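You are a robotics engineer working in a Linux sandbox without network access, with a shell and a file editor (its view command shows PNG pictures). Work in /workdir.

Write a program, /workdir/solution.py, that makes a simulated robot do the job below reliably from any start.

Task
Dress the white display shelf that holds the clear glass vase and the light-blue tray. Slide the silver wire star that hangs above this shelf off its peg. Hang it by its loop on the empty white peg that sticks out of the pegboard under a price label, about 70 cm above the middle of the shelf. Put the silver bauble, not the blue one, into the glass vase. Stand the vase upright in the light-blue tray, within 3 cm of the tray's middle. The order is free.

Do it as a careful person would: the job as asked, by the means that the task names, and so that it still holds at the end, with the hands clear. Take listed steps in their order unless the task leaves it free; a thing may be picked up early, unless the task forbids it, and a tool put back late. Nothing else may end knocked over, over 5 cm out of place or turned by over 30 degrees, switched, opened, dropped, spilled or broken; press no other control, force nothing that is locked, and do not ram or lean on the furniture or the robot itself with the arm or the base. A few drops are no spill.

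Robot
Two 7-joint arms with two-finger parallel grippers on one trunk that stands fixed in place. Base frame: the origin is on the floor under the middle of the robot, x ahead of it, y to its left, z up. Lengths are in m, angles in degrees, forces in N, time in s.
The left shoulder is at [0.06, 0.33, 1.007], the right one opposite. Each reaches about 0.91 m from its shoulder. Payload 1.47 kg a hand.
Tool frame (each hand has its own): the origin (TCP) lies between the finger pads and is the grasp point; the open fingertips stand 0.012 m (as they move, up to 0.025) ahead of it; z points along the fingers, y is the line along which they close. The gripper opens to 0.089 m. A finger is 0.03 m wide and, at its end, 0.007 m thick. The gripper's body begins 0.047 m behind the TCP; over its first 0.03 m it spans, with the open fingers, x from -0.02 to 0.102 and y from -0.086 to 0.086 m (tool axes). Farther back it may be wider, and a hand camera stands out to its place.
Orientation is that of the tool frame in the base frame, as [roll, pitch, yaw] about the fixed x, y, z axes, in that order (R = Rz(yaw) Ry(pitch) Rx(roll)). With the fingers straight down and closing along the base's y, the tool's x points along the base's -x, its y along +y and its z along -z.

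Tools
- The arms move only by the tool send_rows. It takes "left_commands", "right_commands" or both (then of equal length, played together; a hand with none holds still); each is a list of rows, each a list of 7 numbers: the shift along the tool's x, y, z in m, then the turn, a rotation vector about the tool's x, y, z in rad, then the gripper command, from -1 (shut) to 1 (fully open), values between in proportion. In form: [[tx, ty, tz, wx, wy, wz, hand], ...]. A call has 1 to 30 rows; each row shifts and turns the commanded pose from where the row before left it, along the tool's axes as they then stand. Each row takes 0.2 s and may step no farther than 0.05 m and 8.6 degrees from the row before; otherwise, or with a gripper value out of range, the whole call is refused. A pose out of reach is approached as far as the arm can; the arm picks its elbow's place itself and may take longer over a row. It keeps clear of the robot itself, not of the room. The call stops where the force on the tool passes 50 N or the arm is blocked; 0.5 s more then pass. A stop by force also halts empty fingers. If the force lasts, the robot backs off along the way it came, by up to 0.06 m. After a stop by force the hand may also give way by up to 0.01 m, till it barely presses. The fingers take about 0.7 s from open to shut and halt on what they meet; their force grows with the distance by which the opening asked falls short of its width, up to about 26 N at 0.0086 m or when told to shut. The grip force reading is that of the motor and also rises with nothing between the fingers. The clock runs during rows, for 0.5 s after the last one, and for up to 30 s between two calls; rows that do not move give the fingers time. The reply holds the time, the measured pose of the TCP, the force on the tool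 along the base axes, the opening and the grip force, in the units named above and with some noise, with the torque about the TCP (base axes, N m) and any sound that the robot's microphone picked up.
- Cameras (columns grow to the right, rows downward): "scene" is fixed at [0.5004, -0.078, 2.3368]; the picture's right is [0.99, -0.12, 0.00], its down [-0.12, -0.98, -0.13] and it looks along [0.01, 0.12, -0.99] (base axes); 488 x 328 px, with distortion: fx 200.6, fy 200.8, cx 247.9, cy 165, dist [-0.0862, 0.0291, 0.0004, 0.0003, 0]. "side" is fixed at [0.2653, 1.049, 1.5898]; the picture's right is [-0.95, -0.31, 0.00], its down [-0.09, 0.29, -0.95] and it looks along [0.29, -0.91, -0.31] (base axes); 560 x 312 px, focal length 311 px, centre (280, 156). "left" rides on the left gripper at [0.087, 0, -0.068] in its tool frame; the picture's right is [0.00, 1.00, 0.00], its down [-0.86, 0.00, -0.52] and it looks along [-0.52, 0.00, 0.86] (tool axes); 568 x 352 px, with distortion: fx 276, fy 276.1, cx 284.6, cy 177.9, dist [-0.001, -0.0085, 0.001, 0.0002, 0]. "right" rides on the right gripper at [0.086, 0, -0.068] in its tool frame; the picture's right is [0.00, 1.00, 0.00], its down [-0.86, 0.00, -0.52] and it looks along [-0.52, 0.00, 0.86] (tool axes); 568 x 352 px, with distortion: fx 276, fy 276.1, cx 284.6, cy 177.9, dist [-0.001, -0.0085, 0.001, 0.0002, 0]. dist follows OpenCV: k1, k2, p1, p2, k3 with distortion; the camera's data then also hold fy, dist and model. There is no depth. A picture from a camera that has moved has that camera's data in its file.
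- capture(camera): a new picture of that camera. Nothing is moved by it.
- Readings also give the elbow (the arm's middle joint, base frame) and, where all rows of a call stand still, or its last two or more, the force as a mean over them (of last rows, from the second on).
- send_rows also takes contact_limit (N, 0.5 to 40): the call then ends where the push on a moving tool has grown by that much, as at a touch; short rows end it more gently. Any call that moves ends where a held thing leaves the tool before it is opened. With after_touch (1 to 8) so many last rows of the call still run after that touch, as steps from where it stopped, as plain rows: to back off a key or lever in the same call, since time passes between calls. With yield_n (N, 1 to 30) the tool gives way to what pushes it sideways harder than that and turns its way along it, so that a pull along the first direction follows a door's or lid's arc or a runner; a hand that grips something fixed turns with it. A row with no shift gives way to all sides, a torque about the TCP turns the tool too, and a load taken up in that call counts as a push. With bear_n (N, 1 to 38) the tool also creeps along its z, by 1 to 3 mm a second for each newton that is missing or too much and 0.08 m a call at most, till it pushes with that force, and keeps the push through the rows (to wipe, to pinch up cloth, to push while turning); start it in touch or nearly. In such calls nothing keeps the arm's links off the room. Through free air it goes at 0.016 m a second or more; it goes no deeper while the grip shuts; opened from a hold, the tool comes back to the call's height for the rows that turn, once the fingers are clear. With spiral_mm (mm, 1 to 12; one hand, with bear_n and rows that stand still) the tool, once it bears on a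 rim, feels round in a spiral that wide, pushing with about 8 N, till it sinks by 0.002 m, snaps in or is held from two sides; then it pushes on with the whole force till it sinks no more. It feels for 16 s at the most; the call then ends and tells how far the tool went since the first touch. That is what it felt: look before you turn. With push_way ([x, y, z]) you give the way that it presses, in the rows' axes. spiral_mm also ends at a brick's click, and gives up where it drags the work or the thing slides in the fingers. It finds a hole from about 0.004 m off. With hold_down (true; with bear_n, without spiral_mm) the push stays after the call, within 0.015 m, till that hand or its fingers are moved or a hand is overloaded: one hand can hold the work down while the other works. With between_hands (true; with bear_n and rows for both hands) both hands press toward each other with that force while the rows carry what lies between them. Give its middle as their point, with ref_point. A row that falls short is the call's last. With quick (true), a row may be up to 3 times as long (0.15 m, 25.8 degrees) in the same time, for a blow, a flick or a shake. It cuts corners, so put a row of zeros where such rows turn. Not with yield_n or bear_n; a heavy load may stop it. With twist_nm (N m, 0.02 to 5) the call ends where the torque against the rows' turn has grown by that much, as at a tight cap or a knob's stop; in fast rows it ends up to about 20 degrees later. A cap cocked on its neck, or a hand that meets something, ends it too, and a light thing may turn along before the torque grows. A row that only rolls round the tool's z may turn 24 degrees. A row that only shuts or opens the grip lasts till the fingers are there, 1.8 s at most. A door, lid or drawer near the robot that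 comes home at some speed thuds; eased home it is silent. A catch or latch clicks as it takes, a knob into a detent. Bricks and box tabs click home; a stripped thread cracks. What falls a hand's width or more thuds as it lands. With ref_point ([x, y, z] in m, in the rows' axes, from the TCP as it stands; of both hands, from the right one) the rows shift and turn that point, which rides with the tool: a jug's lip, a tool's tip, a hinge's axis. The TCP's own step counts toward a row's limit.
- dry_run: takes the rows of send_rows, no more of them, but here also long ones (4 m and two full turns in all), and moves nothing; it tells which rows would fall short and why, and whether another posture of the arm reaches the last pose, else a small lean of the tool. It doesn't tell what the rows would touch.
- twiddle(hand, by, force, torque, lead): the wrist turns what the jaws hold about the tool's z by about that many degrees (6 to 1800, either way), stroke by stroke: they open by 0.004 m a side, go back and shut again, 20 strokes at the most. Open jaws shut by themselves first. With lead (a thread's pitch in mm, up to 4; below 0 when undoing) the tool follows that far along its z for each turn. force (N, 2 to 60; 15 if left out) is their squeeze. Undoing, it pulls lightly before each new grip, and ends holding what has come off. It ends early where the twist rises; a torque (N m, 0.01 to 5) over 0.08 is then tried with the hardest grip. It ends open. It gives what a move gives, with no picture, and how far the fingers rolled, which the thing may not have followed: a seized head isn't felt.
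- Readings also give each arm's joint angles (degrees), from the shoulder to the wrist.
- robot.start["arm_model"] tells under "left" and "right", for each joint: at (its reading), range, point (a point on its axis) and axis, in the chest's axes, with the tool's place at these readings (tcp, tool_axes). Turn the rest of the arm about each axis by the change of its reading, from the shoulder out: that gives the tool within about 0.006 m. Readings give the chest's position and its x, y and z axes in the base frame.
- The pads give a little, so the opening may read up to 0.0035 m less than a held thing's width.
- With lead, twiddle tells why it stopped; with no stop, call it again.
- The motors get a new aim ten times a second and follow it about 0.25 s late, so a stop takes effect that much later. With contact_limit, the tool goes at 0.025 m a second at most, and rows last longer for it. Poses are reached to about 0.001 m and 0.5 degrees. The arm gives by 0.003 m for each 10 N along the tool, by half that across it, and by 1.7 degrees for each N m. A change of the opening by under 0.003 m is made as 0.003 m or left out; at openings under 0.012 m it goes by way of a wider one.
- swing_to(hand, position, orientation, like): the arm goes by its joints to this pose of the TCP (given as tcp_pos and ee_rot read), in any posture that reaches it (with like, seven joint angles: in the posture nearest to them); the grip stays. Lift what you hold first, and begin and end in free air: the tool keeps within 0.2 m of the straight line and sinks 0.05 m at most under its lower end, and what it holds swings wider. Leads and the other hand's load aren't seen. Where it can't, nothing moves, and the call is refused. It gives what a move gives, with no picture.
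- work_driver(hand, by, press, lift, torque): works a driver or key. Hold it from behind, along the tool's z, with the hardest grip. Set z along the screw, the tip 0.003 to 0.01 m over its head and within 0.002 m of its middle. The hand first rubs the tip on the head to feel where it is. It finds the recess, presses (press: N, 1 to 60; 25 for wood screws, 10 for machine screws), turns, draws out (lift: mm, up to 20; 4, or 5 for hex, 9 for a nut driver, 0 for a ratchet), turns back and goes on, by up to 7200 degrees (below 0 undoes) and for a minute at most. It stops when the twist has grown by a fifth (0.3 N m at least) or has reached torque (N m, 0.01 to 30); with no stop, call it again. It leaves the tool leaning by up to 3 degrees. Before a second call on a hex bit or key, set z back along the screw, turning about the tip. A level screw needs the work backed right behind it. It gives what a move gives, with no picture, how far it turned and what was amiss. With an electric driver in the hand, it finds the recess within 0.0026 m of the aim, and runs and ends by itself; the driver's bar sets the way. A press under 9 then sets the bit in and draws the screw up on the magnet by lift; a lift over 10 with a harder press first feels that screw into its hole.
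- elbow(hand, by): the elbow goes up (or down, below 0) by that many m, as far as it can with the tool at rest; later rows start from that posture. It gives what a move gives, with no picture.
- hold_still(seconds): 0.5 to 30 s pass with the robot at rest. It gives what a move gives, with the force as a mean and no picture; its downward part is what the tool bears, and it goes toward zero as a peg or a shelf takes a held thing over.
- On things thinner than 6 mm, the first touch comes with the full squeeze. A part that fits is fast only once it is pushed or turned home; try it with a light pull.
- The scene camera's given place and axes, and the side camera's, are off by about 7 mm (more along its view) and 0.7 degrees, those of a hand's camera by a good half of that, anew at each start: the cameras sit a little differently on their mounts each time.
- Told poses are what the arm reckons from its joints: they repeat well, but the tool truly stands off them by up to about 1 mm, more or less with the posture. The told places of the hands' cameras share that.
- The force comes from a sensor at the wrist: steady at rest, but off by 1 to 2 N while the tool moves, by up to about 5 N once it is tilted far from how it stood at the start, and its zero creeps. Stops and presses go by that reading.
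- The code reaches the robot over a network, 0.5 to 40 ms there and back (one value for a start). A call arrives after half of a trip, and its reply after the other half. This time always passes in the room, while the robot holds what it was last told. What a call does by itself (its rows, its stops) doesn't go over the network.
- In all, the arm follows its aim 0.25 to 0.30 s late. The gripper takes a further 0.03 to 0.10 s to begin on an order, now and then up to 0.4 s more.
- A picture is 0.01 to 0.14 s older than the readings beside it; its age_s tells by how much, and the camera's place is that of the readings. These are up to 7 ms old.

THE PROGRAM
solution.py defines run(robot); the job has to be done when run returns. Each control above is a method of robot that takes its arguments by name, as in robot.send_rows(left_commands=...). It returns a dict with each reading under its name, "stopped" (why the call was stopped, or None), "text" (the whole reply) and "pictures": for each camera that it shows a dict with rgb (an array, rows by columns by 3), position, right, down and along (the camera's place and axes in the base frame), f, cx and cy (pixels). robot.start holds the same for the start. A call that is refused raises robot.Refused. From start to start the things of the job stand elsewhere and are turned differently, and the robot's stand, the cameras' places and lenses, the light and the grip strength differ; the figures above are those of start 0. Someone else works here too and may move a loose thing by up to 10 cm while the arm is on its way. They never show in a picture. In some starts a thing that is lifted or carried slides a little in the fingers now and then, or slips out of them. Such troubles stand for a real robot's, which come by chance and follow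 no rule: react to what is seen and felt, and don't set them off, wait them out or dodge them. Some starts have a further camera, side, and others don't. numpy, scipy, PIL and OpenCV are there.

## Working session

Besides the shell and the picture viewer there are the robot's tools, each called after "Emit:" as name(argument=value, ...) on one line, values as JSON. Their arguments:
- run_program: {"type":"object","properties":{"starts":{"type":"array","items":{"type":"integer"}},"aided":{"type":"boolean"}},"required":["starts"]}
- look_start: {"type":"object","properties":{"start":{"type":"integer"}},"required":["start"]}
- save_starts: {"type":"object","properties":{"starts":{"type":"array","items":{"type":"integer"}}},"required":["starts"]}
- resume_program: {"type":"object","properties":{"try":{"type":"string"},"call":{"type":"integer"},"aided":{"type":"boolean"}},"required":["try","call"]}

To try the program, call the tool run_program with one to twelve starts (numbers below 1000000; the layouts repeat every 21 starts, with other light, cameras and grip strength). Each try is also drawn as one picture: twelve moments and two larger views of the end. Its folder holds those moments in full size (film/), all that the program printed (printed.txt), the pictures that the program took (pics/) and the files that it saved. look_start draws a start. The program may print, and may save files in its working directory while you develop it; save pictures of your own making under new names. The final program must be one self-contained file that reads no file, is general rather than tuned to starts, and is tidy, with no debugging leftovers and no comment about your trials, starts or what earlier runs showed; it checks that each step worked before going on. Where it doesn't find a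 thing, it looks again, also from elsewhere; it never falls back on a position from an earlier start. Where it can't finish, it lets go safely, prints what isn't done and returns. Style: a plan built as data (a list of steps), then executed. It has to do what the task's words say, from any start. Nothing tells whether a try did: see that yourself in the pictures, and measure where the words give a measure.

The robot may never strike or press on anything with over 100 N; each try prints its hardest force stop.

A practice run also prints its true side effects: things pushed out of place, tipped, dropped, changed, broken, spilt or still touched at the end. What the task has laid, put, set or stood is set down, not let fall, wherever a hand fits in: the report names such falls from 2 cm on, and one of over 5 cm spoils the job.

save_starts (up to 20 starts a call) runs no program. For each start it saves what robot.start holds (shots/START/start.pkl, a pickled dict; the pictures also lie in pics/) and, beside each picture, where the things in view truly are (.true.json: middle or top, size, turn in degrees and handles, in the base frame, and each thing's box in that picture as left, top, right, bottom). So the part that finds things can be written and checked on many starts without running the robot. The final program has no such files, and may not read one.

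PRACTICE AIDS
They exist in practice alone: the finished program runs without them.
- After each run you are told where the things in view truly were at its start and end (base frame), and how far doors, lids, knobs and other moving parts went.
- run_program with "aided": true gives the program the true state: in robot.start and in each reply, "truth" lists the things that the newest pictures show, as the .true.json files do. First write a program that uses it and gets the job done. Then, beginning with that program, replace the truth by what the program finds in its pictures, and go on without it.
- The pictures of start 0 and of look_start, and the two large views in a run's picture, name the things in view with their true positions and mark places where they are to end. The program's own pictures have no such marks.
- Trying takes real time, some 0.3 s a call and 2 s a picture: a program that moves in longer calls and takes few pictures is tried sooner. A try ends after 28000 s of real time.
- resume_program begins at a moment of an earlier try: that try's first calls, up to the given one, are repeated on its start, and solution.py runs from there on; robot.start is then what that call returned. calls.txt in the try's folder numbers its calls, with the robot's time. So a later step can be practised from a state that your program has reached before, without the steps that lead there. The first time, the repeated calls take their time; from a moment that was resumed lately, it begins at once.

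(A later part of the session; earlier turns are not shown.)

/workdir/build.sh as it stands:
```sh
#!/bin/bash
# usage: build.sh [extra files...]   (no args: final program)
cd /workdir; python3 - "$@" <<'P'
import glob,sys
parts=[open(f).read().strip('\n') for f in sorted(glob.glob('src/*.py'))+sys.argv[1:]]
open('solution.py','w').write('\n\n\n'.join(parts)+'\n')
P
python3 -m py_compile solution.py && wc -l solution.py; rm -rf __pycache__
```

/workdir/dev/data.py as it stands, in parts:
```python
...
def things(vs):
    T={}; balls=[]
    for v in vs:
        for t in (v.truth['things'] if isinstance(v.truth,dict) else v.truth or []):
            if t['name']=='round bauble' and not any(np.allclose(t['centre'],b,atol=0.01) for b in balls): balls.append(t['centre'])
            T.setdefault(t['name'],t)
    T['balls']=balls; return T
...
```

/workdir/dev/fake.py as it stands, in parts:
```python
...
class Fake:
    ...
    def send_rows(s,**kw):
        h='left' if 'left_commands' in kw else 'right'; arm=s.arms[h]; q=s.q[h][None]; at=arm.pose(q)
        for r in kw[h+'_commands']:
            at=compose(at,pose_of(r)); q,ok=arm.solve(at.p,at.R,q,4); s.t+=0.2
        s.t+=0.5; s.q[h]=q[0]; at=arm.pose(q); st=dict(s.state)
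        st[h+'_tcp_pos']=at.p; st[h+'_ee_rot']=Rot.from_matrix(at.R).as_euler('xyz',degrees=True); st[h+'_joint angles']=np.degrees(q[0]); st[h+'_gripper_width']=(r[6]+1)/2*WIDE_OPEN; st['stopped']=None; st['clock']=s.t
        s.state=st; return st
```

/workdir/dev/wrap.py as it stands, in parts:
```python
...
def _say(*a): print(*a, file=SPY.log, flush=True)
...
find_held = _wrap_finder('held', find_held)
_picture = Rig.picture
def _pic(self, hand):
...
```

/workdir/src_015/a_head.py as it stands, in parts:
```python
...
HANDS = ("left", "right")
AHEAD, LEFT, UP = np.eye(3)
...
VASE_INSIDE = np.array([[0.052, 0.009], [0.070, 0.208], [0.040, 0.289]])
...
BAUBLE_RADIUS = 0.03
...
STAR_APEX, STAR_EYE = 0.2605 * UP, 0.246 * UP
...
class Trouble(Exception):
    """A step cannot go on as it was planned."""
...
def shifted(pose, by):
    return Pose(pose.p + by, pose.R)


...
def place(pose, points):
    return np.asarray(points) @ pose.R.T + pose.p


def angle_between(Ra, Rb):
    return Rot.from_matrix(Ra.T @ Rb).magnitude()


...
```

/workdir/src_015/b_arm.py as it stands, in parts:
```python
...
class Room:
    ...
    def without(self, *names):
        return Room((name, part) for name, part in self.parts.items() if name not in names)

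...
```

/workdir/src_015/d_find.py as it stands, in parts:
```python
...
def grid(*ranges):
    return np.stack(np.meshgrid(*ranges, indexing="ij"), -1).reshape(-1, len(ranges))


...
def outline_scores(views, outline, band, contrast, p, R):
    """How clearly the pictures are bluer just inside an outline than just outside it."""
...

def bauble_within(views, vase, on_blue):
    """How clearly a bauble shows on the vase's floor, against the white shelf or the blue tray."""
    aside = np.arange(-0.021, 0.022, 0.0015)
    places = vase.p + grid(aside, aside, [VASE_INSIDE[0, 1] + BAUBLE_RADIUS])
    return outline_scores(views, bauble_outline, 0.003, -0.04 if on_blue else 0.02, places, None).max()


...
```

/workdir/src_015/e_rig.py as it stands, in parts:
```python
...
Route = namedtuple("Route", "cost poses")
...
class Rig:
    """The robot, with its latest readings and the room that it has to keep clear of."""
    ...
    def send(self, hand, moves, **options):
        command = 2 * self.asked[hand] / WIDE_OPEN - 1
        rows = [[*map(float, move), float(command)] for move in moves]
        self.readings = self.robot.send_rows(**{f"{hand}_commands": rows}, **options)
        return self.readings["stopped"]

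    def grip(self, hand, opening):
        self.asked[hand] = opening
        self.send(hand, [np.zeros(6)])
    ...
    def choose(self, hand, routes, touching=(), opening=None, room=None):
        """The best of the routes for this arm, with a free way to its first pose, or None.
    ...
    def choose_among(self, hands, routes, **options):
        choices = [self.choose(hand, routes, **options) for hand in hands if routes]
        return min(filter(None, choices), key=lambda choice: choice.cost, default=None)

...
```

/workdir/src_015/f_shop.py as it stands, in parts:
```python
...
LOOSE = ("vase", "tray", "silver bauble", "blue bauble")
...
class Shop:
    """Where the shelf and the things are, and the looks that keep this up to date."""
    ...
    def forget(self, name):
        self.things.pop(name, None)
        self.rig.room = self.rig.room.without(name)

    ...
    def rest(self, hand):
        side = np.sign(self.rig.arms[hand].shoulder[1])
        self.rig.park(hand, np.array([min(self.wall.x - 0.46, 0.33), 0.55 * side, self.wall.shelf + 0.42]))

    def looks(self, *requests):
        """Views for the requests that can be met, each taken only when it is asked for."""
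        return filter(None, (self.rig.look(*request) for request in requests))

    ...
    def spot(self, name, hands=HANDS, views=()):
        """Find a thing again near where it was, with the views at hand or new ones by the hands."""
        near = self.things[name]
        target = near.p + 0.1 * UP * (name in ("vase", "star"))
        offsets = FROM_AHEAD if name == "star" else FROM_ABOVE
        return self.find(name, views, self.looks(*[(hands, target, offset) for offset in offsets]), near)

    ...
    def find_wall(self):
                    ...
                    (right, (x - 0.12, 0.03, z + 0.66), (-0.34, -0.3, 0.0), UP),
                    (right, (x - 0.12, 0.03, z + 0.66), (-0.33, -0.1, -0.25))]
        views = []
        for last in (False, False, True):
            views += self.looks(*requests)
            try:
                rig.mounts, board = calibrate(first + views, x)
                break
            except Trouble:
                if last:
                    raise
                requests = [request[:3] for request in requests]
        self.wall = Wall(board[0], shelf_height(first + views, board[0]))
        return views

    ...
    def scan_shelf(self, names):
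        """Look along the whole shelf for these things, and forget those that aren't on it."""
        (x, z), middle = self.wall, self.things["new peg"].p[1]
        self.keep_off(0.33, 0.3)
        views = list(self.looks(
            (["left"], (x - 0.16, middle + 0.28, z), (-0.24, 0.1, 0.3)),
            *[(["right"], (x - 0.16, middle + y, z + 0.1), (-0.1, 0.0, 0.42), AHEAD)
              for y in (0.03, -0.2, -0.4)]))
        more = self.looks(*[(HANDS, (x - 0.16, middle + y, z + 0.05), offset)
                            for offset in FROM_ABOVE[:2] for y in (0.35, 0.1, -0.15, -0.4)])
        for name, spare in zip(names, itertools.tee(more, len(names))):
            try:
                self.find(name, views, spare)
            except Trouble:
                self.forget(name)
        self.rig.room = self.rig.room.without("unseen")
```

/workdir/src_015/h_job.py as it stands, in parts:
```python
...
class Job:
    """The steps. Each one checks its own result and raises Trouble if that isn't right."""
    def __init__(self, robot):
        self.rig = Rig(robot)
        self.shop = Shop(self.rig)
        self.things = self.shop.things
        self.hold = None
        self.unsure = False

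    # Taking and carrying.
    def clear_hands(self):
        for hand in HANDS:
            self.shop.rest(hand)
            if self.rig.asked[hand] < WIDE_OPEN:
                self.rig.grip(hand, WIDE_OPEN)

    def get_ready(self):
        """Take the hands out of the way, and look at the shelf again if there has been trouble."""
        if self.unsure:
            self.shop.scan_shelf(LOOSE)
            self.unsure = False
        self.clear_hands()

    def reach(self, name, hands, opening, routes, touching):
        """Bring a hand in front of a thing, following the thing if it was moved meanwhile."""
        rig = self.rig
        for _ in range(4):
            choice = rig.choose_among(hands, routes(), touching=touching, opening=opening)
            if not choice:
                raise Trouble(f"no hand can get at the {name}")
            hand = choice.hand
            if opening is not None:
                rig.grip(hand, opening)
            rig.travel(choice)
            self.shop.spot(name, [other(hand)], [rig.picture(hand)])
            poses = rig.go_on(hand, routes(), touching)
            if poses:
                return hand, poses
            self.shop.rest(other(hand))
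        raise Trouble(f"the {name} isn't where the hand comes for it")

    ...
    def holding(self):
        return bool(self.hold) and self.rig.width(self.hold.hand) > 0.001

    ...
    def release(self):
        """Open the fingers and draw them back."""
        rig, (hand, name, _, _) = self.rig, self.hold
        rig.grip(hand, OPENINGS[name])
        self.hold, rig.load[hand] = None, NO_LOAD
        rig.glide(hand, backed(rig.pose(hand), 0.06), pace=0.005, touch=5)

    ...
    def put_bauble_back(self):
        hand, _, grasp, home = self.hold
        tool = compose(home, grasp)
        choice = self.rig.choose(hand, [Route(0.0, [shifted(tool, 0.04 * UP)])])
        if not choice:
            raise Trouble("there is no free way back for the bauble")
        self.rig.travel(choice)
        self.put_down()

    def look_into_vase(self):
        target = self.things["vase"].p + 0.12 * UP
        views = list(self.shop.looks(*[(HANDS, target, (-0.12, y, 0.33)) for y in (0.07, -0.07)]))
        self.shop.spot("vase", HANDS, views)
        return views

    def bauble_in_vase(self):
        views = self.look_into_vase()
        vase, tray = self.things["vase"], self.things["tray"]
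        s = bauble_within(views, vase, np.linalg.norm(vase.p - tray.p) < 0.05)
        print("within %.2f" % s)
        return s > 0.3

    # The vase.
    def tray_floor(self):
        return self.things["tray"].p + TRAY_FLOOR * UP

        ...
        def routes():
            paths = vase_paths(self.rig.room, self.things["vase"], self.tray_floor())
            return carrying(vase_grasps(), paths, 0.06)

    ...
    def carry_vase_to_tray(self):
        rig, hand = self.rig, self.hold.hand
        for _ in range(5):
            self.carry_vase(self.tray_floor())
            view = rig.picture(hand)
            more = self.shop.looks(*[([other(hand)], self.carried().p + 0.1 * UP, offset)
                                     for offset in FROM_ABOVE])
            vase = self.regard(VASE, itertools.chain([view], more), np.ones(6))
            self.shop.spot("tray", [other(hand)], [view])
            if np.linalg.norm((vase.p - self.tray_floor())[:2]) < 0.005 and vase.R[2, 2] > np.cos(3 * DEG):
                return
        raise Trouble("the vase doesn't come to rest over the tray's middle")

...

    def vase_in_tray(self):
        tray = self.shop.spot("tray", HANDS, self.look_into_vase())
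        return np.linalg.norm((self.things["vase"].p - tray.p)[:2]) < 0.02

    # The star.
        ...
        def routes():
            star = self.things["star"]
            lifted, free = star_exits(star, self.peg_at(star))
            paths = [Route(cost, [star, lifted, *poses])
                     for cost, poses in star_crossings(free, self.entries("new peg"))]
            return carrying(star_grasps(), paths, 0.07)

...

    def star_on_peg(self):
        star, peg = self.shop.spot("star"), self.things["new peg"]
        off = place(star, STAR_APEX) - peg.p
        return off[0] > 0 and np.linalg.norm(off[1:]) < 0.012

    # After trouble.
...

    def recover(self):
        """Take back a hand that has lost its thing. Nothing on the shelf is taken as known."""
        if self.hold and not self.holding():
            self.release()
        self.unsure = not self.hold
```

View /workdir/v/a.png

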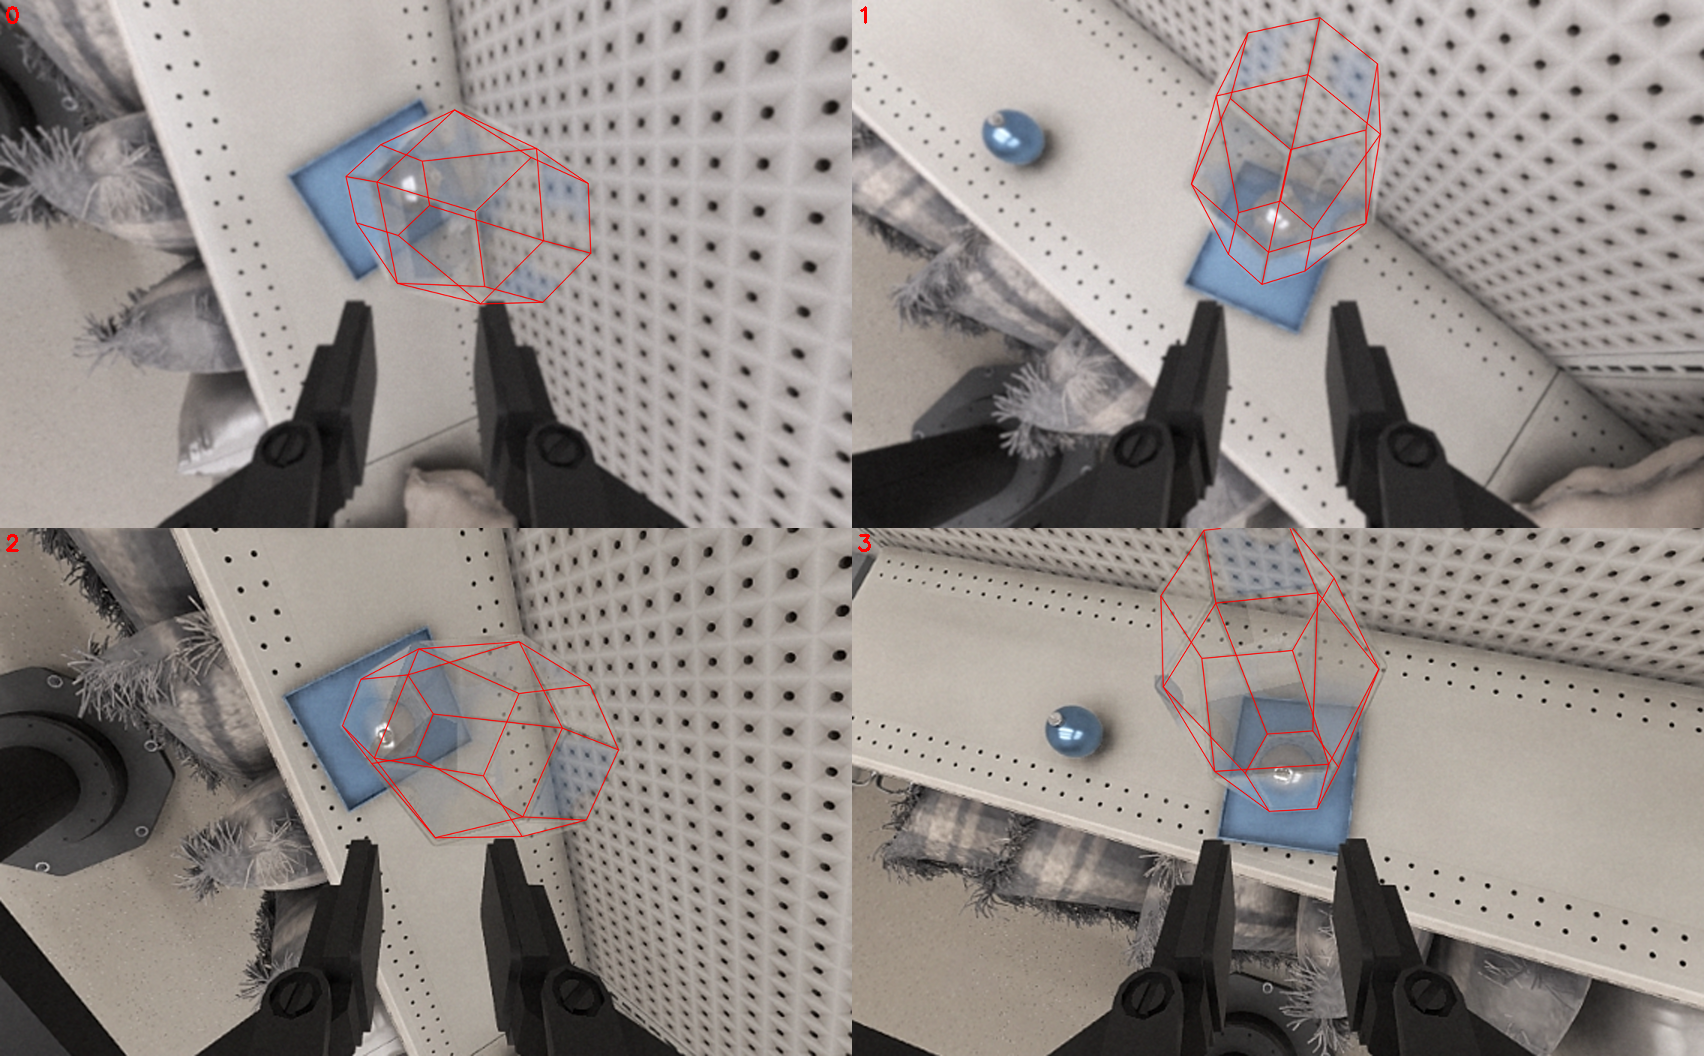

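```bash
cd /workdir; python3 - <<'E'
import re
def sub(f,a,b):
    s=open(f).read(); assert s.count(a)==1,(f,a,s.count(a)); open(f,'w').write(s.replace(a,b))
J='src/h_job.py'
sub(J,'''        self.hold = None
        self.unsure = False
''','''        self.hold = None
''')
sub(J,'''    def get_ready(self):
        """Take the hands out of the way, and look at the shelf again if there has been trouble."""
        if self.unsure:
            self.shop.scan_shelf(LOOSE)
            self.unsure = False
        self.clear_hands()

''','')
sub(J,'''        for _ in range(4):
            choice = rig.choose_among(hands, routes(), touching=touching, opening=opening)
            if not choice:
                raise Trouble(f"no hand can get at the {name}")
''','''        for _ in range(4):
            choice = rig.choose_among(hands, routes(), touching=touching, opening=opening)
            if not choice:
                for hand in hands:
                    self.shop.rest(hand)
                choice = rig.choose_among(hands, routes(), touching=touching, opening=opening)
            if not choice:
                raise Trouble(f"no hand can get at the {name}")
''')
sub(J,'''        choice = self.rig.choose(hand, [Route(0.0, [shifted(tool, 0.04 * UP)])])
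''','''        self.shop.rest(hand)
        choice = self.rig.choose(hand, [Route(0.0, [shifted(tool, 0.04 * UP)])])
''')
sub(J,'''        views = list(self.shop.looks(*[(HANDS, target, (-0.12, y, 0.33)) for y in (0.07, -0.07)]))
''','''        views = list(self.shop.looks((HANDS, target, (-0.01, 0.0, 0.36)), (HANDS, target, (-0.09, 0.0, 0.34))))
''')
sub(J,'''    def bauble_in_vase(self):
        views = self.look_into_vase()
        vase, tray = self.things["vase"], self.things["tray"]
        s = bauble_within(views, vase, np.linalg.norm(vase.p - tray.p) < 0.05)
        print("within %.2f" % s)
        return s > 0.3
''','''    def check_bauble(self):
        loose = self.things.get("silver bauble")
        if loose and level_distance(loose, self.things["vase"]) > BAUBLE_RADIUS:
            raise Trouble("the bauble lies on the shelf")
        views = self.look_into_vase()
        vase, tray = self.things["vase"], self.things.get("tray")
        if not shows_bauble(views, vase, on_blue=tray and level_distance(vase, tray) < 0.05):
            raise Trouble("no bauble shows in the vase")
        self.shop.forget("silver bauble")
''')
sub(J,'''    def vase_in_tray(self):
        tray = self.shop.spot("tray", HANDS, self.look_into_vase())
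        return np.linalg.norm((self.things["vase"].p - tray.p)[:2]) < 0.02
''','''    def check_vase(self):
        tray = self.shop.spot("tray", HANDS, self.look_into_vase())
        if level_distance(self.things["vase"], tray) > 0.02:
            raise Trouble("the vase doesn't stand in the tray's middle")
''')
sub(J,'''    def star_on_peg(self):
        star, peg = self.shop.spot("star"), self.things["new peg"]
        off = place(star, STAR_APEX) - peg.p
        return off[0] > 0 and np.linalg.norm(off[1:]) < 0.012
''','''    def check_star(self):
        off = place(self.shop.spot("star"), STAR_APEX) - self.things["new peg"].p
        if off[0] < 0 or np.linalg.norm(off[1:]) > 0.012:
            raise Trouble("the star doesn't hang on the empty peg")
''')
sub(J,'''    def recover(self):
        """Take back a hand that has lost its thing. Nothing on the shelf is taken as known."""
        if self.hold and not self.holding():
            self.release()
        self.unsure = not self.hold
''','''    def still_holds(self):
        """Whether a thing is still in hand. A hand that has lost its thing is taken back."""
        if self.hold and not self.holding():
            self.release()
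        return bool(self.hold)
''')
sub(J,'''if np.linalg.norm((vase.p - self.tray_floor())[:2]) < 0.005 and''','''if level_distance(vase, self.things["tray"]) < 0.005 and''')
sub('src/a_head.py','''def angle_between(''','''def level_distance(a, b):
    return np.linalg.norm((a.p - b.p)[:2])


def angle_between(''')
sub('src/d_find.py','''def bauble_within(views, vase, on_blue):
    """How clearly a bauble shows on the vase's floor, against the white shelf or the blue tray."""
    aside = np.arange(-0.021, 0.022, 0.0015)
    places = vase.p + grid(aside, aside, [VASE_INSIDE[0, 1] + BAUBLE_RADIUS])
    return outline_scores(views, bauble_outline, 0.003, -0.04 if on_blue else 0.02, places, None).max()
''','''def shows_bauble(views, vase, on_blue):
    """Whether a bauble shows on the vase's floor, against the blue tray or the white shelf."""
    aside = np.arange(-0.021, 0.022, 0.0015)
    places = vase.p + grid(aside, aside, [VASE_INSIDE[0, 1] + BAUBLE_RADIUS])
    contrast, enough = (-0.04, 0.5) if on_blue else (0.02, 0.3)
    return outline_scores(views, bauble_outline, 0.003, contrast, places, None).max() > enough
''')
sub('src/f_shop.py','''        """Look along the whole shelf for these things, and forget those that aren't on it."""''',
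'''        """Look along the whole shelf for these things.

        One that doesn't show counts as not found, but the arms still keep off its last place.
        """''')
sub('src/f_shop.py','''            except Trouble:
                self.forget(name)
        self.rig.room = self.rig.room.without("unseen")''','''            except Trouble:
                self.things.pop(name, None)
        if "vase" in self.things:
            self.rig.room = self.rig.room.without("unseen")''')
sub('src/e_rig.py','''        self.readings = self.robot.send_rows(**{f"{hand}_commands": rows}, **options)
        return''','''        try:
            self.readings = self.robot.send_rows(**{f"{hand}_commands": rows}, **options)
        except self.robot.Refused as refusal:
            raise Trouble(f"a move was refused: {refusal}") from refusal
        return''')
E
cat > src/i_plan.py <<'E'
# ---------------------------------------------------------------- the plan

Task = namedtuple("Task", "goal fetch deliver check search put_back waits")
ROUNDS, TRIES = 2, 3


def make_plan(job):
    """The star waits for the rest: on its new peg it is in the way of what goes into the tray."""
    return [
        Task("put the silver bauble into the vase",
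             fetch=[job.clear_hands, job.take_bauble],
             deliver=[job.let_bauble_into_vase],
             check=job.check_bauble,
             search=[partial(job.shop.scan_shelf, LOOSE)],
             put_back=job.put_bauble_back, waits=False),
        Task("stand the vase in the middle of the tray",
             fetch=[job.clear_hands, job.take_vase],
             deliver=[job.carry_vase_to_tray, job.set_vase_down],
             check=job.check_vase,
             search=[partial(job.shop.scan_shelf, ("vase", "tray", "blue bauble"))],
             put_back=job.put_vase_back, waits=False),
        Task("hang the star on the empty peg",
             fetch=[job.clear_hands, job.take_star],
             deliver=[job.slide_star_off, job.hang_star],
             check=job.check_star,
             search=[],
             put_back=job.put_star_back, waits=True),
    ]


def succeeds(*steps):
    """Run steps until one has trouble, and tell whether all went well."""
    try:
        for step in steps:
            step()
    except Trouble as trouble:
        print(f"Trouble: {trouble}.")
        return False
    return True


def carry_out(job, task):
    """Try a task a few times, and leave nothing in the hands."""
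    for _ in range(TRIES):
        if succeeds(*([] if job.hold else task.fetch), *task.deliver, task.check):
            return True
        succeeds(job.let_go_if_lost)
        if not job.hold and succeeds(*task.search, task.check):
            return True
    for last_resort in (task.put_back, job.put_down):
        if job.hold:
            succeeds(last_resort)
    return False


def run(robot):
    job = Job(robot)
    undone = make_plan(job)
    if succeeds(job.shop.survey):
        for rounds_left in reversed(range(ROUNDS)):
            for task in list(undone):
                waiting = task.waits and rounds_left and len(undone) > 1
                if not waiting and carry_out(job, task):
                    undone.remove(task)
        succeeds(job.clear_hands)
    for task in undone:
        print(f"Not done: {task.goal}.")
E
python3 - <<'E'
def sub(f,a,b):
    s=open(f).read(); assert s.count(a)==1,(f,a,s.count(a)); open(f,'w').write(s.replace(a,b))
sub('/workdir/src/h_job.py','''    def still_holds(self):
        """Whether a thing is still in hand. A hand that has lost its thing is taken back."""
        if self.hold and not self.holding():
            self.release()
        return bool(self.hold)
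''','''    def let_go_if_lost(self):
        """Take back a hand that has lost its thing."""
        if self.hold and not self.holding():
            self.release()
''')
sub('/workdir/dev/wrap.py','''_picture = Rig.picture''','''_sb = shows_bauble
def _score(views, vase, on_blue):
    aside = np.arange(-0.021, 0.022, 0.0015); places = vase.p + grid(aside, aside, [VASE_INSIDE[0, 1] + BAUBLE_RADIUS])
    return outline_scores(views, bauble_outline, 0.003, -0.04 if on_blue else 0.02, places, None).max()
def shows_bauble(views, vase, on_blue):
    _say('   within', [v.shot for v in views], bool(on_blue), '%.2f' % _score(views, vase, on_blue)); return _sb(views, vase, on_blue)
_picture = Rig.picture''')
E
./build.sh dev/wrap.py
```

```text
1820 solution.py
```

```bash
cd /workdir; cat > dev/empty.py <<'E'
_survey = Shop.survey
_mk = make_plan
def make_plan(job):
    plan = _mk(job); done = []
    def peek():
        if not done:
            done.append(1); v = job.look_into_vase(); _say('   EMPTY within', [x.shot for x in v], '%.2f' % _score(v, job.things['vase'], False))
    return [plan[0]._replace(fetch=[peek] + plan[0].fetch)] + plan[1:]
E
./build.sh dev/wrap.py dev/empty.py
```

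```text
1830 solution.py
```

Emit:
run_program(starts=[26,27,28,29,30,31,32,33,34,35,36,37])

```text
start 26: the program ran to its end; ended at 319 s after 128 calls; force stops 0; side effects: none; picture: runs/016_start26/film.png
truly, at the start (base frame, m): wire star middle [0.596, 0.484, 1.275], turned -90.0 degrees; picture peg top [0.69, 0.089, 1.458], turned -90.0 degrees; round bauble middle [0.73, -0.132, 0.797], turned 44.0 degrees; vase top [0.63, -0.321, 0.772], turned -42.0 degrees; faceted glass vase middle [0.63, -0.321, 0.904], turned -42.0 degrees; weighing tray floor top [0.586, 0.034, 0.762], turned -35.0 degrees; small glitter penguin middle [0.624, -0.563, 1.138], turned -60.0 degrees
truly, at the end (base frame, m): wire star middle [0.68, 0.088, 1.245], turned -90.0 degrees; picture peg top [0.69, 0.089, 1.458], turned -90.0 degrees; round bauble middle [0.604, 0.044, 0.81], turned 13.0 degrees; vase top [0.585, 0.034, 0.774], turned -42.0 degrees; faceted glass vase middle [0.585, 0.034, 0.906], turned -42.0 degrees; weighing tray floor top [0.586, 0.034, 0.762], turned -35.0 degrees; small glitter penguin middle [0.624, -0.563, 1.138], turned -60.0 degrees; small glitter penguin middle [0.691, -0.714, 1.138], turned -80.0 degrees
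calls 128 shots 31 clock 319.3 real 458 cpu 60

start 27: the program ran to its end; ended at 337 s after 122 calls; force stops 3, the hardest at 62 N; side effects: star is still touched; picture: runs/016_start27/film.png
truly, at the start (base frame, m): wire star middle [0.546, 0.434, 1.275], turned -90.0 degrees; picture peg top [0.64, 0.039, 1.458], turned -90.0 degrees; round bauble middle [0.703, -0.096, 0.797], turned -4.0 degrees; vase top [0.499, -0.36, 0.772], turned 63.0 degrees; faceted glass vase middle [0.499, -0.36, 0.904], turned 63.0 degrees; weighing tray floor top [0.531, -0.08, 0.762], turned -30.0 degrees; small glitter penguin middle [0.574, -0.613, 1.138], turned -60.0 degrees
truly, at the end (base frame, m): wire star middle [0.444, 0.434, 0.99], turned -30.0 degrees; picture peg top [0.64, 0.039, 1.458], turned -90.0 degrees; round bauble middle [0.551, -0.071, 0.81], turned -122.0 degrees; vase top [0.533, -0.08, 0.774], turned 63.0 degrees; faceted glass vase middle [0.533, -0.08, 0.906], turned 63.0 degrees; weighing tray floor top [0.531, -0.08, 0.762], turned -30.0 degrees; small glitter penguin middle [0.574, -0.613, 1.138], turned -60.0 degrees; round bauble middle [0.529, 0.199, 0.797], turned -90.0 degrees; small glitter penguin middle [0.641, -0.764, 1.138], turned -80.0 degrees
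Trouble: the left arm was stopped: stopped in row 12 (left hand): the force on the tool passed its limit at 62 N (the readings are from after the stop); the commanded pose is now the measured one.
Trouble: the left arm was stopped: stopped in row 5 (left hand): the force on the tool passed its limit at 58 N (the readings are from after the stop); the commanded pose is now the measured one.
Trouble: the left arm was stopped: stopped in row 4 (left hand): the force on the tool passed its limit at 56 N (the readings are from after the stop); the commanded pose is now the measured one.
Trouble: the star isn't to be seen in the hand.
Trouble: the left arm fell short of its aim.
Trouble: there is no free way for the star.
Trouble: the star isn't to be seen.
Trouble: no hand can get at the star.
Trouble: the right arm fell short of its aim.
Trouble: no hand can get at the star.
Trouble: the star isn't to be seen.
Not done: hang the star on the empty peg.
calls 122 shots 35 clock 336.8 real 550 cpu 80

start 28: the program ran to its end; ended at 388 s after 141 calls; force stops 6, the hardest at 72 N; side effects: star on the floor; picture: runs/016_start28/film.png
truly, at the start (base frame, m): wire star middle [0.546, 0.434, 1.275], turned -90.0 degrees; picture peg top [0.64, 0.039, 1.458], turned -90.0 degrees; round bauble middle [0.61, 0.271, 0.797], turned 80.0 degrees; vase top [0.554, -0.289, 0.772], turned -102.0 degrees; faceted glass vase middle [0.554, -0.289, 0.904], turned -102.0 degrees; weighing tray floor top [0.503, 0.068, 0.762], turned 173.0 degrees; small glitter penguin middle [0.574, -0.613, 1.138], turned -60.0 degrees
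truly, at the end (base frame, m): wire star middle [-0.112, 0.821, 0.03], turned 156.0 degrees; picture peg top [0.64, 0.039, 1.458], turned -90.0 degrees; round bauble middle [0.485, 0.066, 0.81], turned 57.0 degrees; vase top [0.507, 0.068, 0.774], turned -102.0 degrees; faceted glass vase middle [0.507, 0.068, 0.906], turned -102.0 degrees; weighing tray floor top [0.503, 0.068, 0.762], turned 173.0 degrees; small glitter penguin middle [0.574, -0.613, 1.138], turned -60.0 degrees; small glitter penguin middle [0.641, -0.764, 1.138], turned -80.0 degrees
Trouble: the left arm was stopped: stopped in row 11 (left hand): the force on the tool passed its limit at 62 N (the readings are from after the stop); the commanded pose is now the measured one.
Trouble: the left arm was stopped: stopped in row 5 (left hand): the force on the tool passed its limit at 57 N (the readings are from after the stop); the commanded pose is now the measured one.
Trouble: the left arm was stopped: stopped in row 5 (left hand): the force on the tool passed its limit at 56 N (the readings are from after the stop); the commanded pose is now the measured one.
Trouble: the star isn't to be seen in the hand.
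Trouble: the left arm was stopped: stopped in row 9 (left hand): the force on the tool passed its limit at 56 N (the readings are from after the stop); the commanded pose is now the measured one.
Trouble: the left arm was stopped: stopped in row 5 (left hand): the force on the tool passed its limit at 72 N (the readings are from after the stop); the commanded pose is now the measured one.
Trouble: the left arm was stopped: stopped in row 4 (left hand): the force on the tool passed its limit at 68 N (the readings are from after the stop); the commanded pose is now the measured one.
Trouble: the star isn't to be seen in the hand.
Not done: hang the star on the empty peg.
calls 141 shots 37 clock 387.7 real 634 cpu 87

start 29: the program ran to its end; ended at 355 s after 145 calls; force stops 0; side effects: none; picture: runs/016_start29/film.png
truly, at the start (base frame, m): wire star middle [0.496, 0.434, 1.275], turned -90.0 degrees; picture peg top [0.59, 0.039, 1.458], turned -90.0 degrees; round bauble middle [0.625, -0.092, 0.797], turned 63.0 degrees; vase top [0.487, -0.388, 0.772], turned -177.0 degrees; faceted glass vase middle [0.487, -0.388, 0.904], turned -177.0 degrees; weighing tray floor top [0.469, -0.212, 0.762], turned -90.0 degrees; small glitter penguin middle [0.524, -0.613, 1.138], turned -60.0 degrees
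truly, at the end (base frame, m): wire star middle [0.516, 0.039, 1.245], turned -90.0 degrees; picture peg top [0.59, 0.039, 1.458], turned -90.0 degrees; round bauble middle [0.487, -0.205, 0.81], turned -34.0 degrees; vase top [0.471, -0.212, 0.774], turned -177.0 degrees; faceted glass vase middle [0.471, -0.212, 0.906], turned -177.0 degrees; weighing tray floor top [0.469, -0.212, 0.762], turned -90.0 degrees; small glitter penguin middle [0.524, -0.613, 1.138], turned -60.0 degrees; small glitter penguin middle [0.591, -0.764, 1.138], turned -80.0 degrees
calls 145 shots 36 clock 354.6 real 530 cpu 66

start 30: the program ran to its end; ended at 376 s after 144 calls; force stops 3, the hardest at 61 N; side effects: star on the floor; picture: runs/016_start30/film.png
truly, at the start (base frame, m): wire star middle [0.546, 0.384, 1.275], turned -90.0 degrees; picture peg top [0.64, -0.011, 1.458], turned -90.0 degrees; round bauble middle [0.541, 0.05, 0.797], turned 19.0 degrees; vase top [0.554, -0.375, 0.772], turned -179.0 degrees; faceted glass vase middle [0.554, -0.375, 0.904], turned -179.0 degrees; weighing tray floor top [0.5, -0.147, 0.762], turned 173.0 degrees; small glitter penguin middle [0.574, -0.663, 1.138], turned -60.0 degrees
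truly, at the end (base frame, m): wire star middle [-0.321, 0.267, 0.026], turned -72.0 degrees; picture peg top [0.64, -0.011, 1.458], turned -90.0 degrees; round bauble middle [0.488, -0.127, 0.81], turned -8.0 degrees; vase top [0.499, -0.147, 0.774], turned -179.0 degrees; faceted glass vase middle [0.499, -0.147, 0.906], turned -179.0 degrees; weighing tray floor top [0.5, -0.147, 0.762], turned 173.0 degrees; small glitter penguin middle [0.574, -0.663, 1.138], turned -60.0 degrees; small glitter penguin middle [0.641, -0.814, 1.138], turned -80.0 degrees
Trouble: the left arm was stopped: stopped in row 12 (left hand): the force on the tool passed its limit at 61 N (the readings are from after the stop); the commanded pose is now the measured one.
Trouble: the left arm was stopped: stopped in row 5 (left hand): the force on the tool passed its limit at 58 N (the readings are from after the stop); the commanded pose is now the measured one.
Trouble: the left arm was stopped: stopped in row 5 (left hand): the force on the tool passed its limit at 57 N (the readings are from after the stop); the commanded pose is now the measured one.
Trouble: the star isn't to be seen in the hand.
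Trouble: the star isn't to be seen.
Trouble: the left arm was stopped: stopped in row 8 (left hand): the held thing left the tool; the commanded pose is now the measured one.
Trouble: the left arm was stopped: stopped in row 5 (left hand): the held thing left the tool; the commanded pose is now the measured one.
Trouble: the star isn't to be seen.
Trouble: the star isn't to be seen.
Trouble: the star isn't to be seen.
Not done: hang the star on the empty peg.
calls 144 shots 44 clock 376.2 real 587 cpu 94

start 31: the program ran to its end; ended at 359 s after 132 calls; force stops 3, the hardest at 66 N; side effects: star is still touched; picture: runs/016_start31/film.png
truly, at the start (base frame, m): wire star middle [0.496, 0.334, 1.275], turned -90.0 degrees; picture peg top [0.59, -0.061, 1.458], turned -90.0 degrees; round bauble middle [0.56, -0.113, 0.797], turned 85.0 degrees; vase top [0.462, -0.501, 0.772], turned -68.0 degrees; faceted glass vase middle [0.462, -0.501, 0.904], turned -68.0 degrees; weighing tray floor top [0.605, -0.295, 0.762], turned 2.0 degrees; small glitter penguin middle [0.524, -0.713, 1.138], turned -60.0 degrees
truly, at the end (base frame, m): wire star middle [0.416, 0.329, 0.97], turned -31.0 degrees; picture peg top [0.59, -0.061, 1.458], turned -90.0 degrees; round bauble middle [0.614, -0.274, 0.81], turned 8.0 degrees; vase top [0.604, -0.295, 0.774], turned -54.0 degrees; faceted glass vase middle [0.604, -0.295, 0.906], turned -54.0 degrees; weighing tray floor top [0.605, -0.295, 0.762], turned 2.0 degrees; round bauble middle [0.479, 0.099, 0.797], turned -90.0 degrees; small glitter penguin middle [0.524, -0.713, 1.138], turned -60.0 degrees
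Trouble: the left arm was stopped: stopped in row 11 (left hand): the force on the tool passed its limit at 63 N (the readings are from after the stop); the commanded pose is now the measured one.
Trouble: the left arm was stopped: stopped in row 5 (left hand): the force on the tool passed its limit at 66 N (the readings are from after the stop); the commanded pose is now the measured one.
Trouble: the left arm was stopped: stopped in row 4 (left hand): the force on the tool passed its limit at 63 N (the readings are from after the stop); the commanded pose is now the measured one.
Trouble: the star has slipped out of the fingers.
Trouble: the left arm fell short of its aim.
Trouble: there is no free way for the star.
Trouble: the left arm fell short of its aim.
Trouble: the star isn't to be seen.
Trouble: no hand can get at the star.
Trouble: the star isn't to be seen.
Trouble: no hand can get at the star.
Trouble: the star isn't to be seen.
Not done: hang the star on the empty peg.
calls 132 shots 38 clock 358.9 real 627 cpu 88

start 32: the program ran to its end; ended at 360 s after 131 calls; force stops 3, the hardest at 69 N; side effects: star is still touched; picture: runs/016_start32/film.png
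truly, at the start (base frame, m): wire star middle [0.546, 0.384, 1.275], turned -90.0 degrees; picture peg top [0.64, -0.011, 1.458], turned -90.0 degrees; round bauble middle [0.558, 0.118, 0.797], turned 50.0 degrees; vase top [0.583, -0.378, 0.772], turned 87.0 degrees; faceted glass vase middle [0.583, -0.378, 0.904], turned 87.0 degrees; weighing tray floor top [0.568, -0.051, 0.762], turned 178.0 degrees; small glitter penguin middle [0.574, -0.663, 1.138], turned -60.0 degrees
truly, at the end (base frame, m): wire star middle [0.411, 0.392, 0.978], turned -41.0 degrees; picture peg top [0.64, -0.011, 1.458], turned -90.0 degrees; round bauble middle [0.588, -0.041, 0.81], turned -5.0 degrees; vase top [0.569, -0.052, 0.774], turned 87.0 degrees; faceted glass vase middle [0.569, -0.052, 0.906], turned 87.0 degrees; weighing tray floor top [0.568, -0.051, 0.762], turned 178.0 degrees; small glitter penguin middle [0.574, -0.663, 1.138], turned -60.0 degrees; round bauble middle [0.653, 0.2, 0.797], turned -90.0 degrees
Trouble: the hand met the vase.
Trouble: the left arm was stopped: stopped in row 12 (left hand): the force on the tool passed its limit at 69 N (the readings are from after the stop); the commanded pose is now the measured one.
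Trouble: the left arm was stopped: stopped in row 5 (left hand): the force on the tool passed its limit at 65 N (the readings are from after the stop); the commanded pose is now the measured one.
Trouble: the left arm was stopped: stopped in row 4 (left hand): the force on the tool passed its limit at 60 N (the readings are from after the stop); the commanded pose is now the measured one.
Trouble: the star has slipped out of the fingers.
Trouble: the left arm fell short of its aim.
Trouble: there is no free way for the star.
Trouble: the left arm fell short of its aim.
Trouble: the star isn't to be seen.
Trouble: no hand can get at the star.
Trouble: the star isn't to be seen.
Trouble: no hand can get at the star.
Trouble: the star isn't to be seen.
Not done: hang the star on the empty peg.
calls 131 shots 38 clock 360.4 real 614 cpu 89

start 33: the program ran to its end; ended at 318 s after 126 calls; force stops 0; side effects: none; picture: runs/016_start33/film.png
truly, at the start (base frame, m): wire star middle [0.696, 0.434, 1.275], turned -90.0 degrees; picture peg top [0.79, 0.039, 1.458], turned -90.0 degrees; round bauble middle [0.752, 0.138, 0.797], turned -128.0 degrees; vase top [0.766, -0.384, 0.772], turned -26.0 degrees; faceted glass vase middle [0.766, -0.384, 0.904], turned -26.0 degrees; weighing tray floor top [0.735, -0.178, 0.762], turned -156.0 degrees
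truly, at the end (base frame, m): wire star middle [0.717, 0.04, 1.245], turned -90.0 degrees; picture peg top [0.79, 0.039, 1.458], turned -90.0 degrees; round bauble middle [0.716, -0.181, 0.81], turned -176.0 degrees; vase top [0.736, -0.176, 0.774], turned -27.0 degrees; faceted glass vase middle [0.736, -0.176, 0.906], turned -27.0 degrees; weighing tray floor top [0.735, -0.178, 0.762], turned -156.0 degrees; small glitter penguin middle [0.724, -0.613, 1.138], turned -60.0 degrees
calls 126 shots 31 clock 317.6 real 463 cpu 61

start 34: the program ran to its end; ended at 335 s after 134 calls; force stops 0; side effects: none; picture: runs/016_start34/film.png
truly, at the start (base frame, m): wire star middle [0.596, 0.434, 1.275], turned -90.0 degrees; picture peg top [0.69, 0.039, 1.458], turned -90.0 degrees; round bauble middle [0.645, 0.263, 0.797], turned 40.0 degrees; vase top [0.61, -0.091, 0.772], turned -180.0 degrees; faceted glass vase middle [0.61, -0.091, 0.904], turned -180.0 degrees; weighing tray floor top [0.618, 0.111, 0.762], turned 7.0 degrees; small glitter penguin middle [0.624, -0.613, 1.138], turned -60.0 degrees
truly, at the end (base frame, m): wire star middle [0.719, 0.039, 1.245], turned -90.0 degrees; picture peg top [0.69, 0.039, 1.458], turned -90.0 degrees; round bauble middle [0.636, 0.103, 0.799], turned -51.0 degrees; vase top [0.617, 0.11, 0.774], turned -165.0 degrees; faceted glass vase middle [0.617, 0.11, 0.906], turned -165.0 degrees; weighing tray floor top [0.618, 0.111, 0.762], turned 7.0 degrees; small glitter penguin middle [0.624, -0.613, 1.138], turned -60.0 degrees; small glitter penguin middle [0.691, -0.764, 1.138], turned -80.0 degrees
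Trouble: there is no free way for the star.
calls 134 shots 32 clock 335.3 real 507 cpu 69

start 35: the program ran to its end; ended at 335 s after 133 calls; force stops 0; side effects: none; picture: runs/016_start35/film.png
truly, at the start (base frame, m): wire star middle [0.546, 0.484, 1.275], turned -90.0 degrees; picture peg top [0.64, 0.089, 1.458], turned -90.0 degrees; round bauble middle [0.682, 0.043, 0.797], turned -91.0 degrees; vase top [0.608, -0.351, 0.772], turned 44.0 degrees; faceted glass vase middle [0.608, -0.351, 0.904], turned 44.0 degrees; weighing tray floor top [0.514, 0.177, 0.762], turned 180.0 degrees; small glitter penguin middle [0.574, -0.563, 1.138], turned -60.0 degrees
truly, at the end (base frame, m): wire star middle [0.608, 0.088, 1.245], turned -91.0 degrees; picture peg top [0.64, 0.089, 1.458], turned -90.0 degrees; round bauble middle [0.518, 0.198, 0.81], turned -151.0 degrees; vase top [0.513, 0.178, 0.774], turned 45.0 degrees; faceted glass vase middle [0.513, 0.178, 0.906], turned 45.0 degrees; weighing tray floor top [0.514, 0.177, 0.762], turned 180.0 degrees; small glitter penguin middle [0.574, -0.563, 1.138], turned -60.0 degrees; small glitter penguin middle [0.641, -0.714, 1.138], turned -80.0 degrees
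calls 133 shots 30 clock 335.2 real 509 cpu 57

start 36: the program ran to its end; ended at 290 s after 133 calls; force stops 0; side effects: none; picture: runs/016_start36/film.png
truly, at the start (base frame, m): wire star middle [0.546, 0.384, 1.275], turned -90.0 degrees; picture peg top [0.64, -0.011, 1.458], turned -90.0 degrees; round bauble middle [0.627, -0.069, 0.797], turned -54.0 degrees; vase top [0.581, -0.467, 0.772], turned 87.0 degrees; faceted glass vase middle [0.581, -0.467, 0.904], turned 87.0 degrees; weighing tray floor top [0.582, -0.267, 0.762], turned 155.0 degrees; small glitter penguin middle [0.574, -0.663, 1.138], turned -60.0 degrees
truly, at the end (base frame, m): wire star middle [0.567, -0.012, 1.245], turned -90.0 degrees; picture peg top [0.64, -0.011, 1.458], turned -90.0 degrees; round bauble middle [0.585, -0.245, 0.81], turned -105.0 degrees; vase top [0.585, -0.268, 0.774], turned 87.0 degrees; faceted glass vase middle [0.585, -0.268, 0.906], turned 87.0 degrees; weighing tray floor top [0.582, -0.267, 0.762], turned 155.0 degrees; small glitter penguin middle [0.574, -0.663, 1.138], turned -60.0 degrees
calls 133 shots 30 clock 290.2 real 429 cpu 58

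start 37: the program ran to its end; ended at 320 s after 124 calls; force stops 0; side effects: none; picture: runs/016_start37/film.png
truly, at the start (base frame, m): wire star middle [0.646, 0.434, 1.275], turned -90.0 degrees; picture peg top [0.74, 0.039, 1.458], turned -90.0 degrees; round bauble middle [0.72, 0.152, 0.797], turned -23.0 degrees; vase top [0.769, -0.248, 0.772], turned 99.0 degrees; faceted glass vase middle [0.769, -0.248, 0.904], turned 99.0 degrees; weighing tray floor top [0.738, -0.038, 0.762], turned -44.0 degrees
truly, at the end (base frame, m): wire star middle [0.669, 0.039, 1.245], turned -90.0 degrees; picture peg top [0.74, 0.039, 1.458], turned -90.0 degrees; round bauble middle [0.75, -0.021, 0.81], turned -76.0 degrees; vase top [0.739, -0.039, 0.774], turned 114.0 degrees; faceted glass vase middle [0.739, -0.039, 0.906], turned 114.0 degrees; weighing tray floor top [0.738, -0.038, 0.762], turned -44.0 degrees; small glitter penguin middle [0.674, -0.613, 1.138], turned -60.0 degrees
calls 124 shots 32 clock 319.9 real 471 cpu 60
```

```bash
cd /workdir; awk '/== take_star/{c++} c>=1' runs/016_start27/log.txt | head -50 | cut -c1-220; for s in 28 30 31 32; do echo; awk '/== take_star/{c++} c>=1' runs/016_start$s/log.txt | grep -B4 -m1 "passed its limit" | cut -c1-200; done
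```

```text
== take_star
== seize star
== reach star
   choose ('left', 'right') 240 ('left', np.float64(4.9)) 3.4s
80 t 198.8 left 1 rows lim None [0.3071, 0.5911, 1.1566] q [-2, -55, -32, 132, -21, 67, -22] F [0.2, 0.2, -0.4] w 0.0179 g 0.1 
81 t 204.2 left 24 rows lim None [0.4731, 0.4341, 1.2747] q [26, -53, -42, 135, -128, -2, -86] F [0.4, 0.9, -0.6] w 0.0177 g 0.0 
82 shot 27 left reach
== spot star
   find star [27] [0.546, 0.4355, 1.2227] [0.1, -0.0, -0.1] s0.85 1.9s
83 t 206.7 left 1 rows lim None [0.4707, 0.4345, 1.2754] q [26, -53, -42, 134, -127, -4, -86] F [0.2, -0.1, -0.6] w 0.0177 g 0.0 
84 t 207.9 hold_still [0.32, 0.05, -0.68] [0.23, -0.28, 0.6]
85 t 211.4 left 15 rows lim 4 [0.541, 0.4345, 1.2739] q [45, -49, -51, 126, -133, 6, -84] F [0.4, 0.2, -0.4] w 0.0177 g 0.0 
86 t 212.6 left 1 rows lim None [0.541, 0.4345, 1.2739] q [45, -49, -51, 126, -133, 6, -84] F [0.4, 0.4, -0.3] w 0.0032 g 24.8 
87 t 213.9 left 4 rows lim None [0.5411, 0.4345, 1.2864] q [43, -46, -50, 124, -130, 3, -84] F [0.6, 0.1, -2.3] w 0.0032 g 25.1 
== weigh
88 t 215.1 hold_still [0.33, 0.04, -2.25] [0.12, 0.03, 0.5]
== slide_star_off
89 t 219.8 left 21 rows lim 4 [0.4633, 0.4351, 1.3106] q [14, -46, -35, 129, -120, -13, -85] F [0.2, 0.3, -1.8] w 0.0032 g 25.3 
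== hang_star
90 t 224.2 left 21 rows lim None [0.4693, 0.2894, 1.3261] q [-11, -47, 1, 137, -90, -9, -84] F [0.3, 5.6, -2.5] w 0.0205 g 22.8 stopped in row 12 (left hand): the force on the tool passed its limit at 62 N (the readings 
   !! hang_star the left arm was stopped: stopped in row 12 (left hand): the force on the tool passed its limit at 62 N (the readings are from after the stop); the commanded pose is now the measured one
== let_go_if_lost
== slide_star_off
== hang_star
91 t 226.6 left 14 rows lim None [0.4752, 0.2743, 1.3359] q [-2, -47, 0, 137, -79, 0, -91] F [1.4, 6.9, -3.3] w 0.0207 g 22.7 stopped in row 5 (left hand): the force on the tool passed its limit at 58 N (the readings are
   !! hang_star the left arm was stopped: stopped in row 5 (left hand): the force on the tool passed its limit at 58 N (the readings are from after the stop); the commanded pose is now the measured one
== let_go_if_lost
== slide_star_off
== hang_star
92 t 228.9 left 13 rows lim None [0.4788, 0.2653, 1.3461] q [0, -46, 1, 135, -75, 4, -90] F [1.3, 5.2, -4.0] w 0.0216 g 22.5 stopped in row 4 (left hand): the force on the tool passed its limit at 56 N (the readings are 
   !! hang_star the left arm was stopped: stopped in row 4 (left hand): the force on the tool passed its limit at 56 N (the readings are from after the stop); the commanded pose is now the measured one
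== let_go_if_lost
== put_star_back
== slide_star_off
== hang_star old peg
93 t 232.6 left 10 rows lim None [0.4557, 0.3879, 1.3215] q [7, -50, -25, 141, -80, -10, -122] F [-0.2, 2.5, -2.4] w 0.0044 g 25.1 
== regard_star
== regard
   choose ['right'] 200 ('right', np.float64(2.5)) 1.3s
94 t 238.4 right 21 rows lim None [0.3031, 0.1941, 1.3973] q [10, -22, 40, 108, -46, -4, 58] F [-2.4, -0.5, -0.6] w 0.0883 g 0.1 
95 shot 28 right regard
   find held [28] [0.4797, 0.3899, 1.2745] [1.9, -8.3, -0.1] s0.10 0.9s
   choose ['right'] 200 ('right', np.float64(0.7)) 0.9s
96 t 241.0 right 5 rows lim None [0.2594, 0.1609, 1.4564] q [38, -23, 24, 102, -34, 21, 43] F [-1.5, 0.1, -0.4] w 0.0883 g 0.0 
97 shot 29 right regard
   find held [29] [0.4761, 0.3897, 1.2797] [1.9, -10.7, 0.1] s0.10 0.3s
   choose ['right'] 200 ('right', np.float64(4.9)) 0.3s
98 t 243.6 right 7 rows lim None [0.3315, 0.2013, 1.3908] q [9, -15, 41, 107, -42, -9, 54] F [-1.7, -0.1, -0.3] w 0.0883 g 0.1 
99 shot 30 right regard
   find held [30] [0.4596, 0.391, 1.2634] [1.9, -21.3, -0.4] s0.14 0.4s

92 t 242.4 hold_still [0.12, -0.12, -1.19] [0.33, -1.05, -0.03]
== slide_star_off
93 t 247.3 left 22 rows lim 4 [0.4601, 0.4363, 1.3103] q [11, -46, -35, 132, -108, -15, -97] F [0.0, -0.2, -1.1] w 0.0033 g 25.5 
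== hang_star
94 t 251.5 left 22 rows lim None [0.4647, 0.2859, 1.3287] q [8, -50, -8, 138, -88, 5, -91] F [0.6, 4.6, -2.5] w 0.0211 g 22.9 stopped in row 11 (left hand): the force on the tool passed its limit at 6

90 t 206.9 hold_still [0.41, 0.37, -2.22] [0.24, -0.31, -0.11]
== slide_star_off
91 t 212.2 left 24 rows lim 4 [0.4552, 0.384, 1.3136] q [4, -47, -24, 134, -109, -13, -90] F [0.3, 0.4, -2.2] w 0.0032 g 25.0 
== hang_star
92 t 216.2 left 21 rows lim None [0.4628, 0.2286, 1.34] q [32, -48, -20, 134, -107, 4, -82] F [0.9, 3.6, -2.5] w 0.016 g 25.3 stopped in row 12 (left hand): the force on the tool passed its limit at 6

97 t 236.4 hold_still [0.41, -0.07, -0.97] [0.03, 0.03, 0.09]
== slide_star_off
98 t 241.5 left 23 rows lim 4 [0.4052, 0.334, 1.3105] q [16, -67, -18, 151, -74, 9, -124] F [0.2, 0.0, -1.5] w 0.0032 g 18.8 
== hang_star
99 t 245.6 left 22 rows lim None [0.4095, 0.1855, 1.3302] q [10, -58, 10, 142, -65, 18, -101] F [1.4, 5.2, -2.0] w 0.0228 g 15.7 stopped in row 11 (left hand): the force on the tool passed its limit a

95 t 231.5 hold_still [0.19, -1.16, -1.74] [0.45, 0.42, -0.39]
== slide_star_off
96 t 237.4 left 27 rows lim 4 [0.435, 0.3841, 1.311] q [39, -73, -34, 145, -93, 23, -123] F [0.5, -1.1, -1.8] w 0.0035 g 18.9 
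== hang_star
97 t 241.5 left 24 rows lim None [0.4418, 0.2305, 1.3343] q [43, -55, -11, 139, -92, 37, -91] F [1.4, 4.6, -2.2] w 0.0224 g 17.6 stopped in row 12 (left hand): the force on the tool passed its limit a
```

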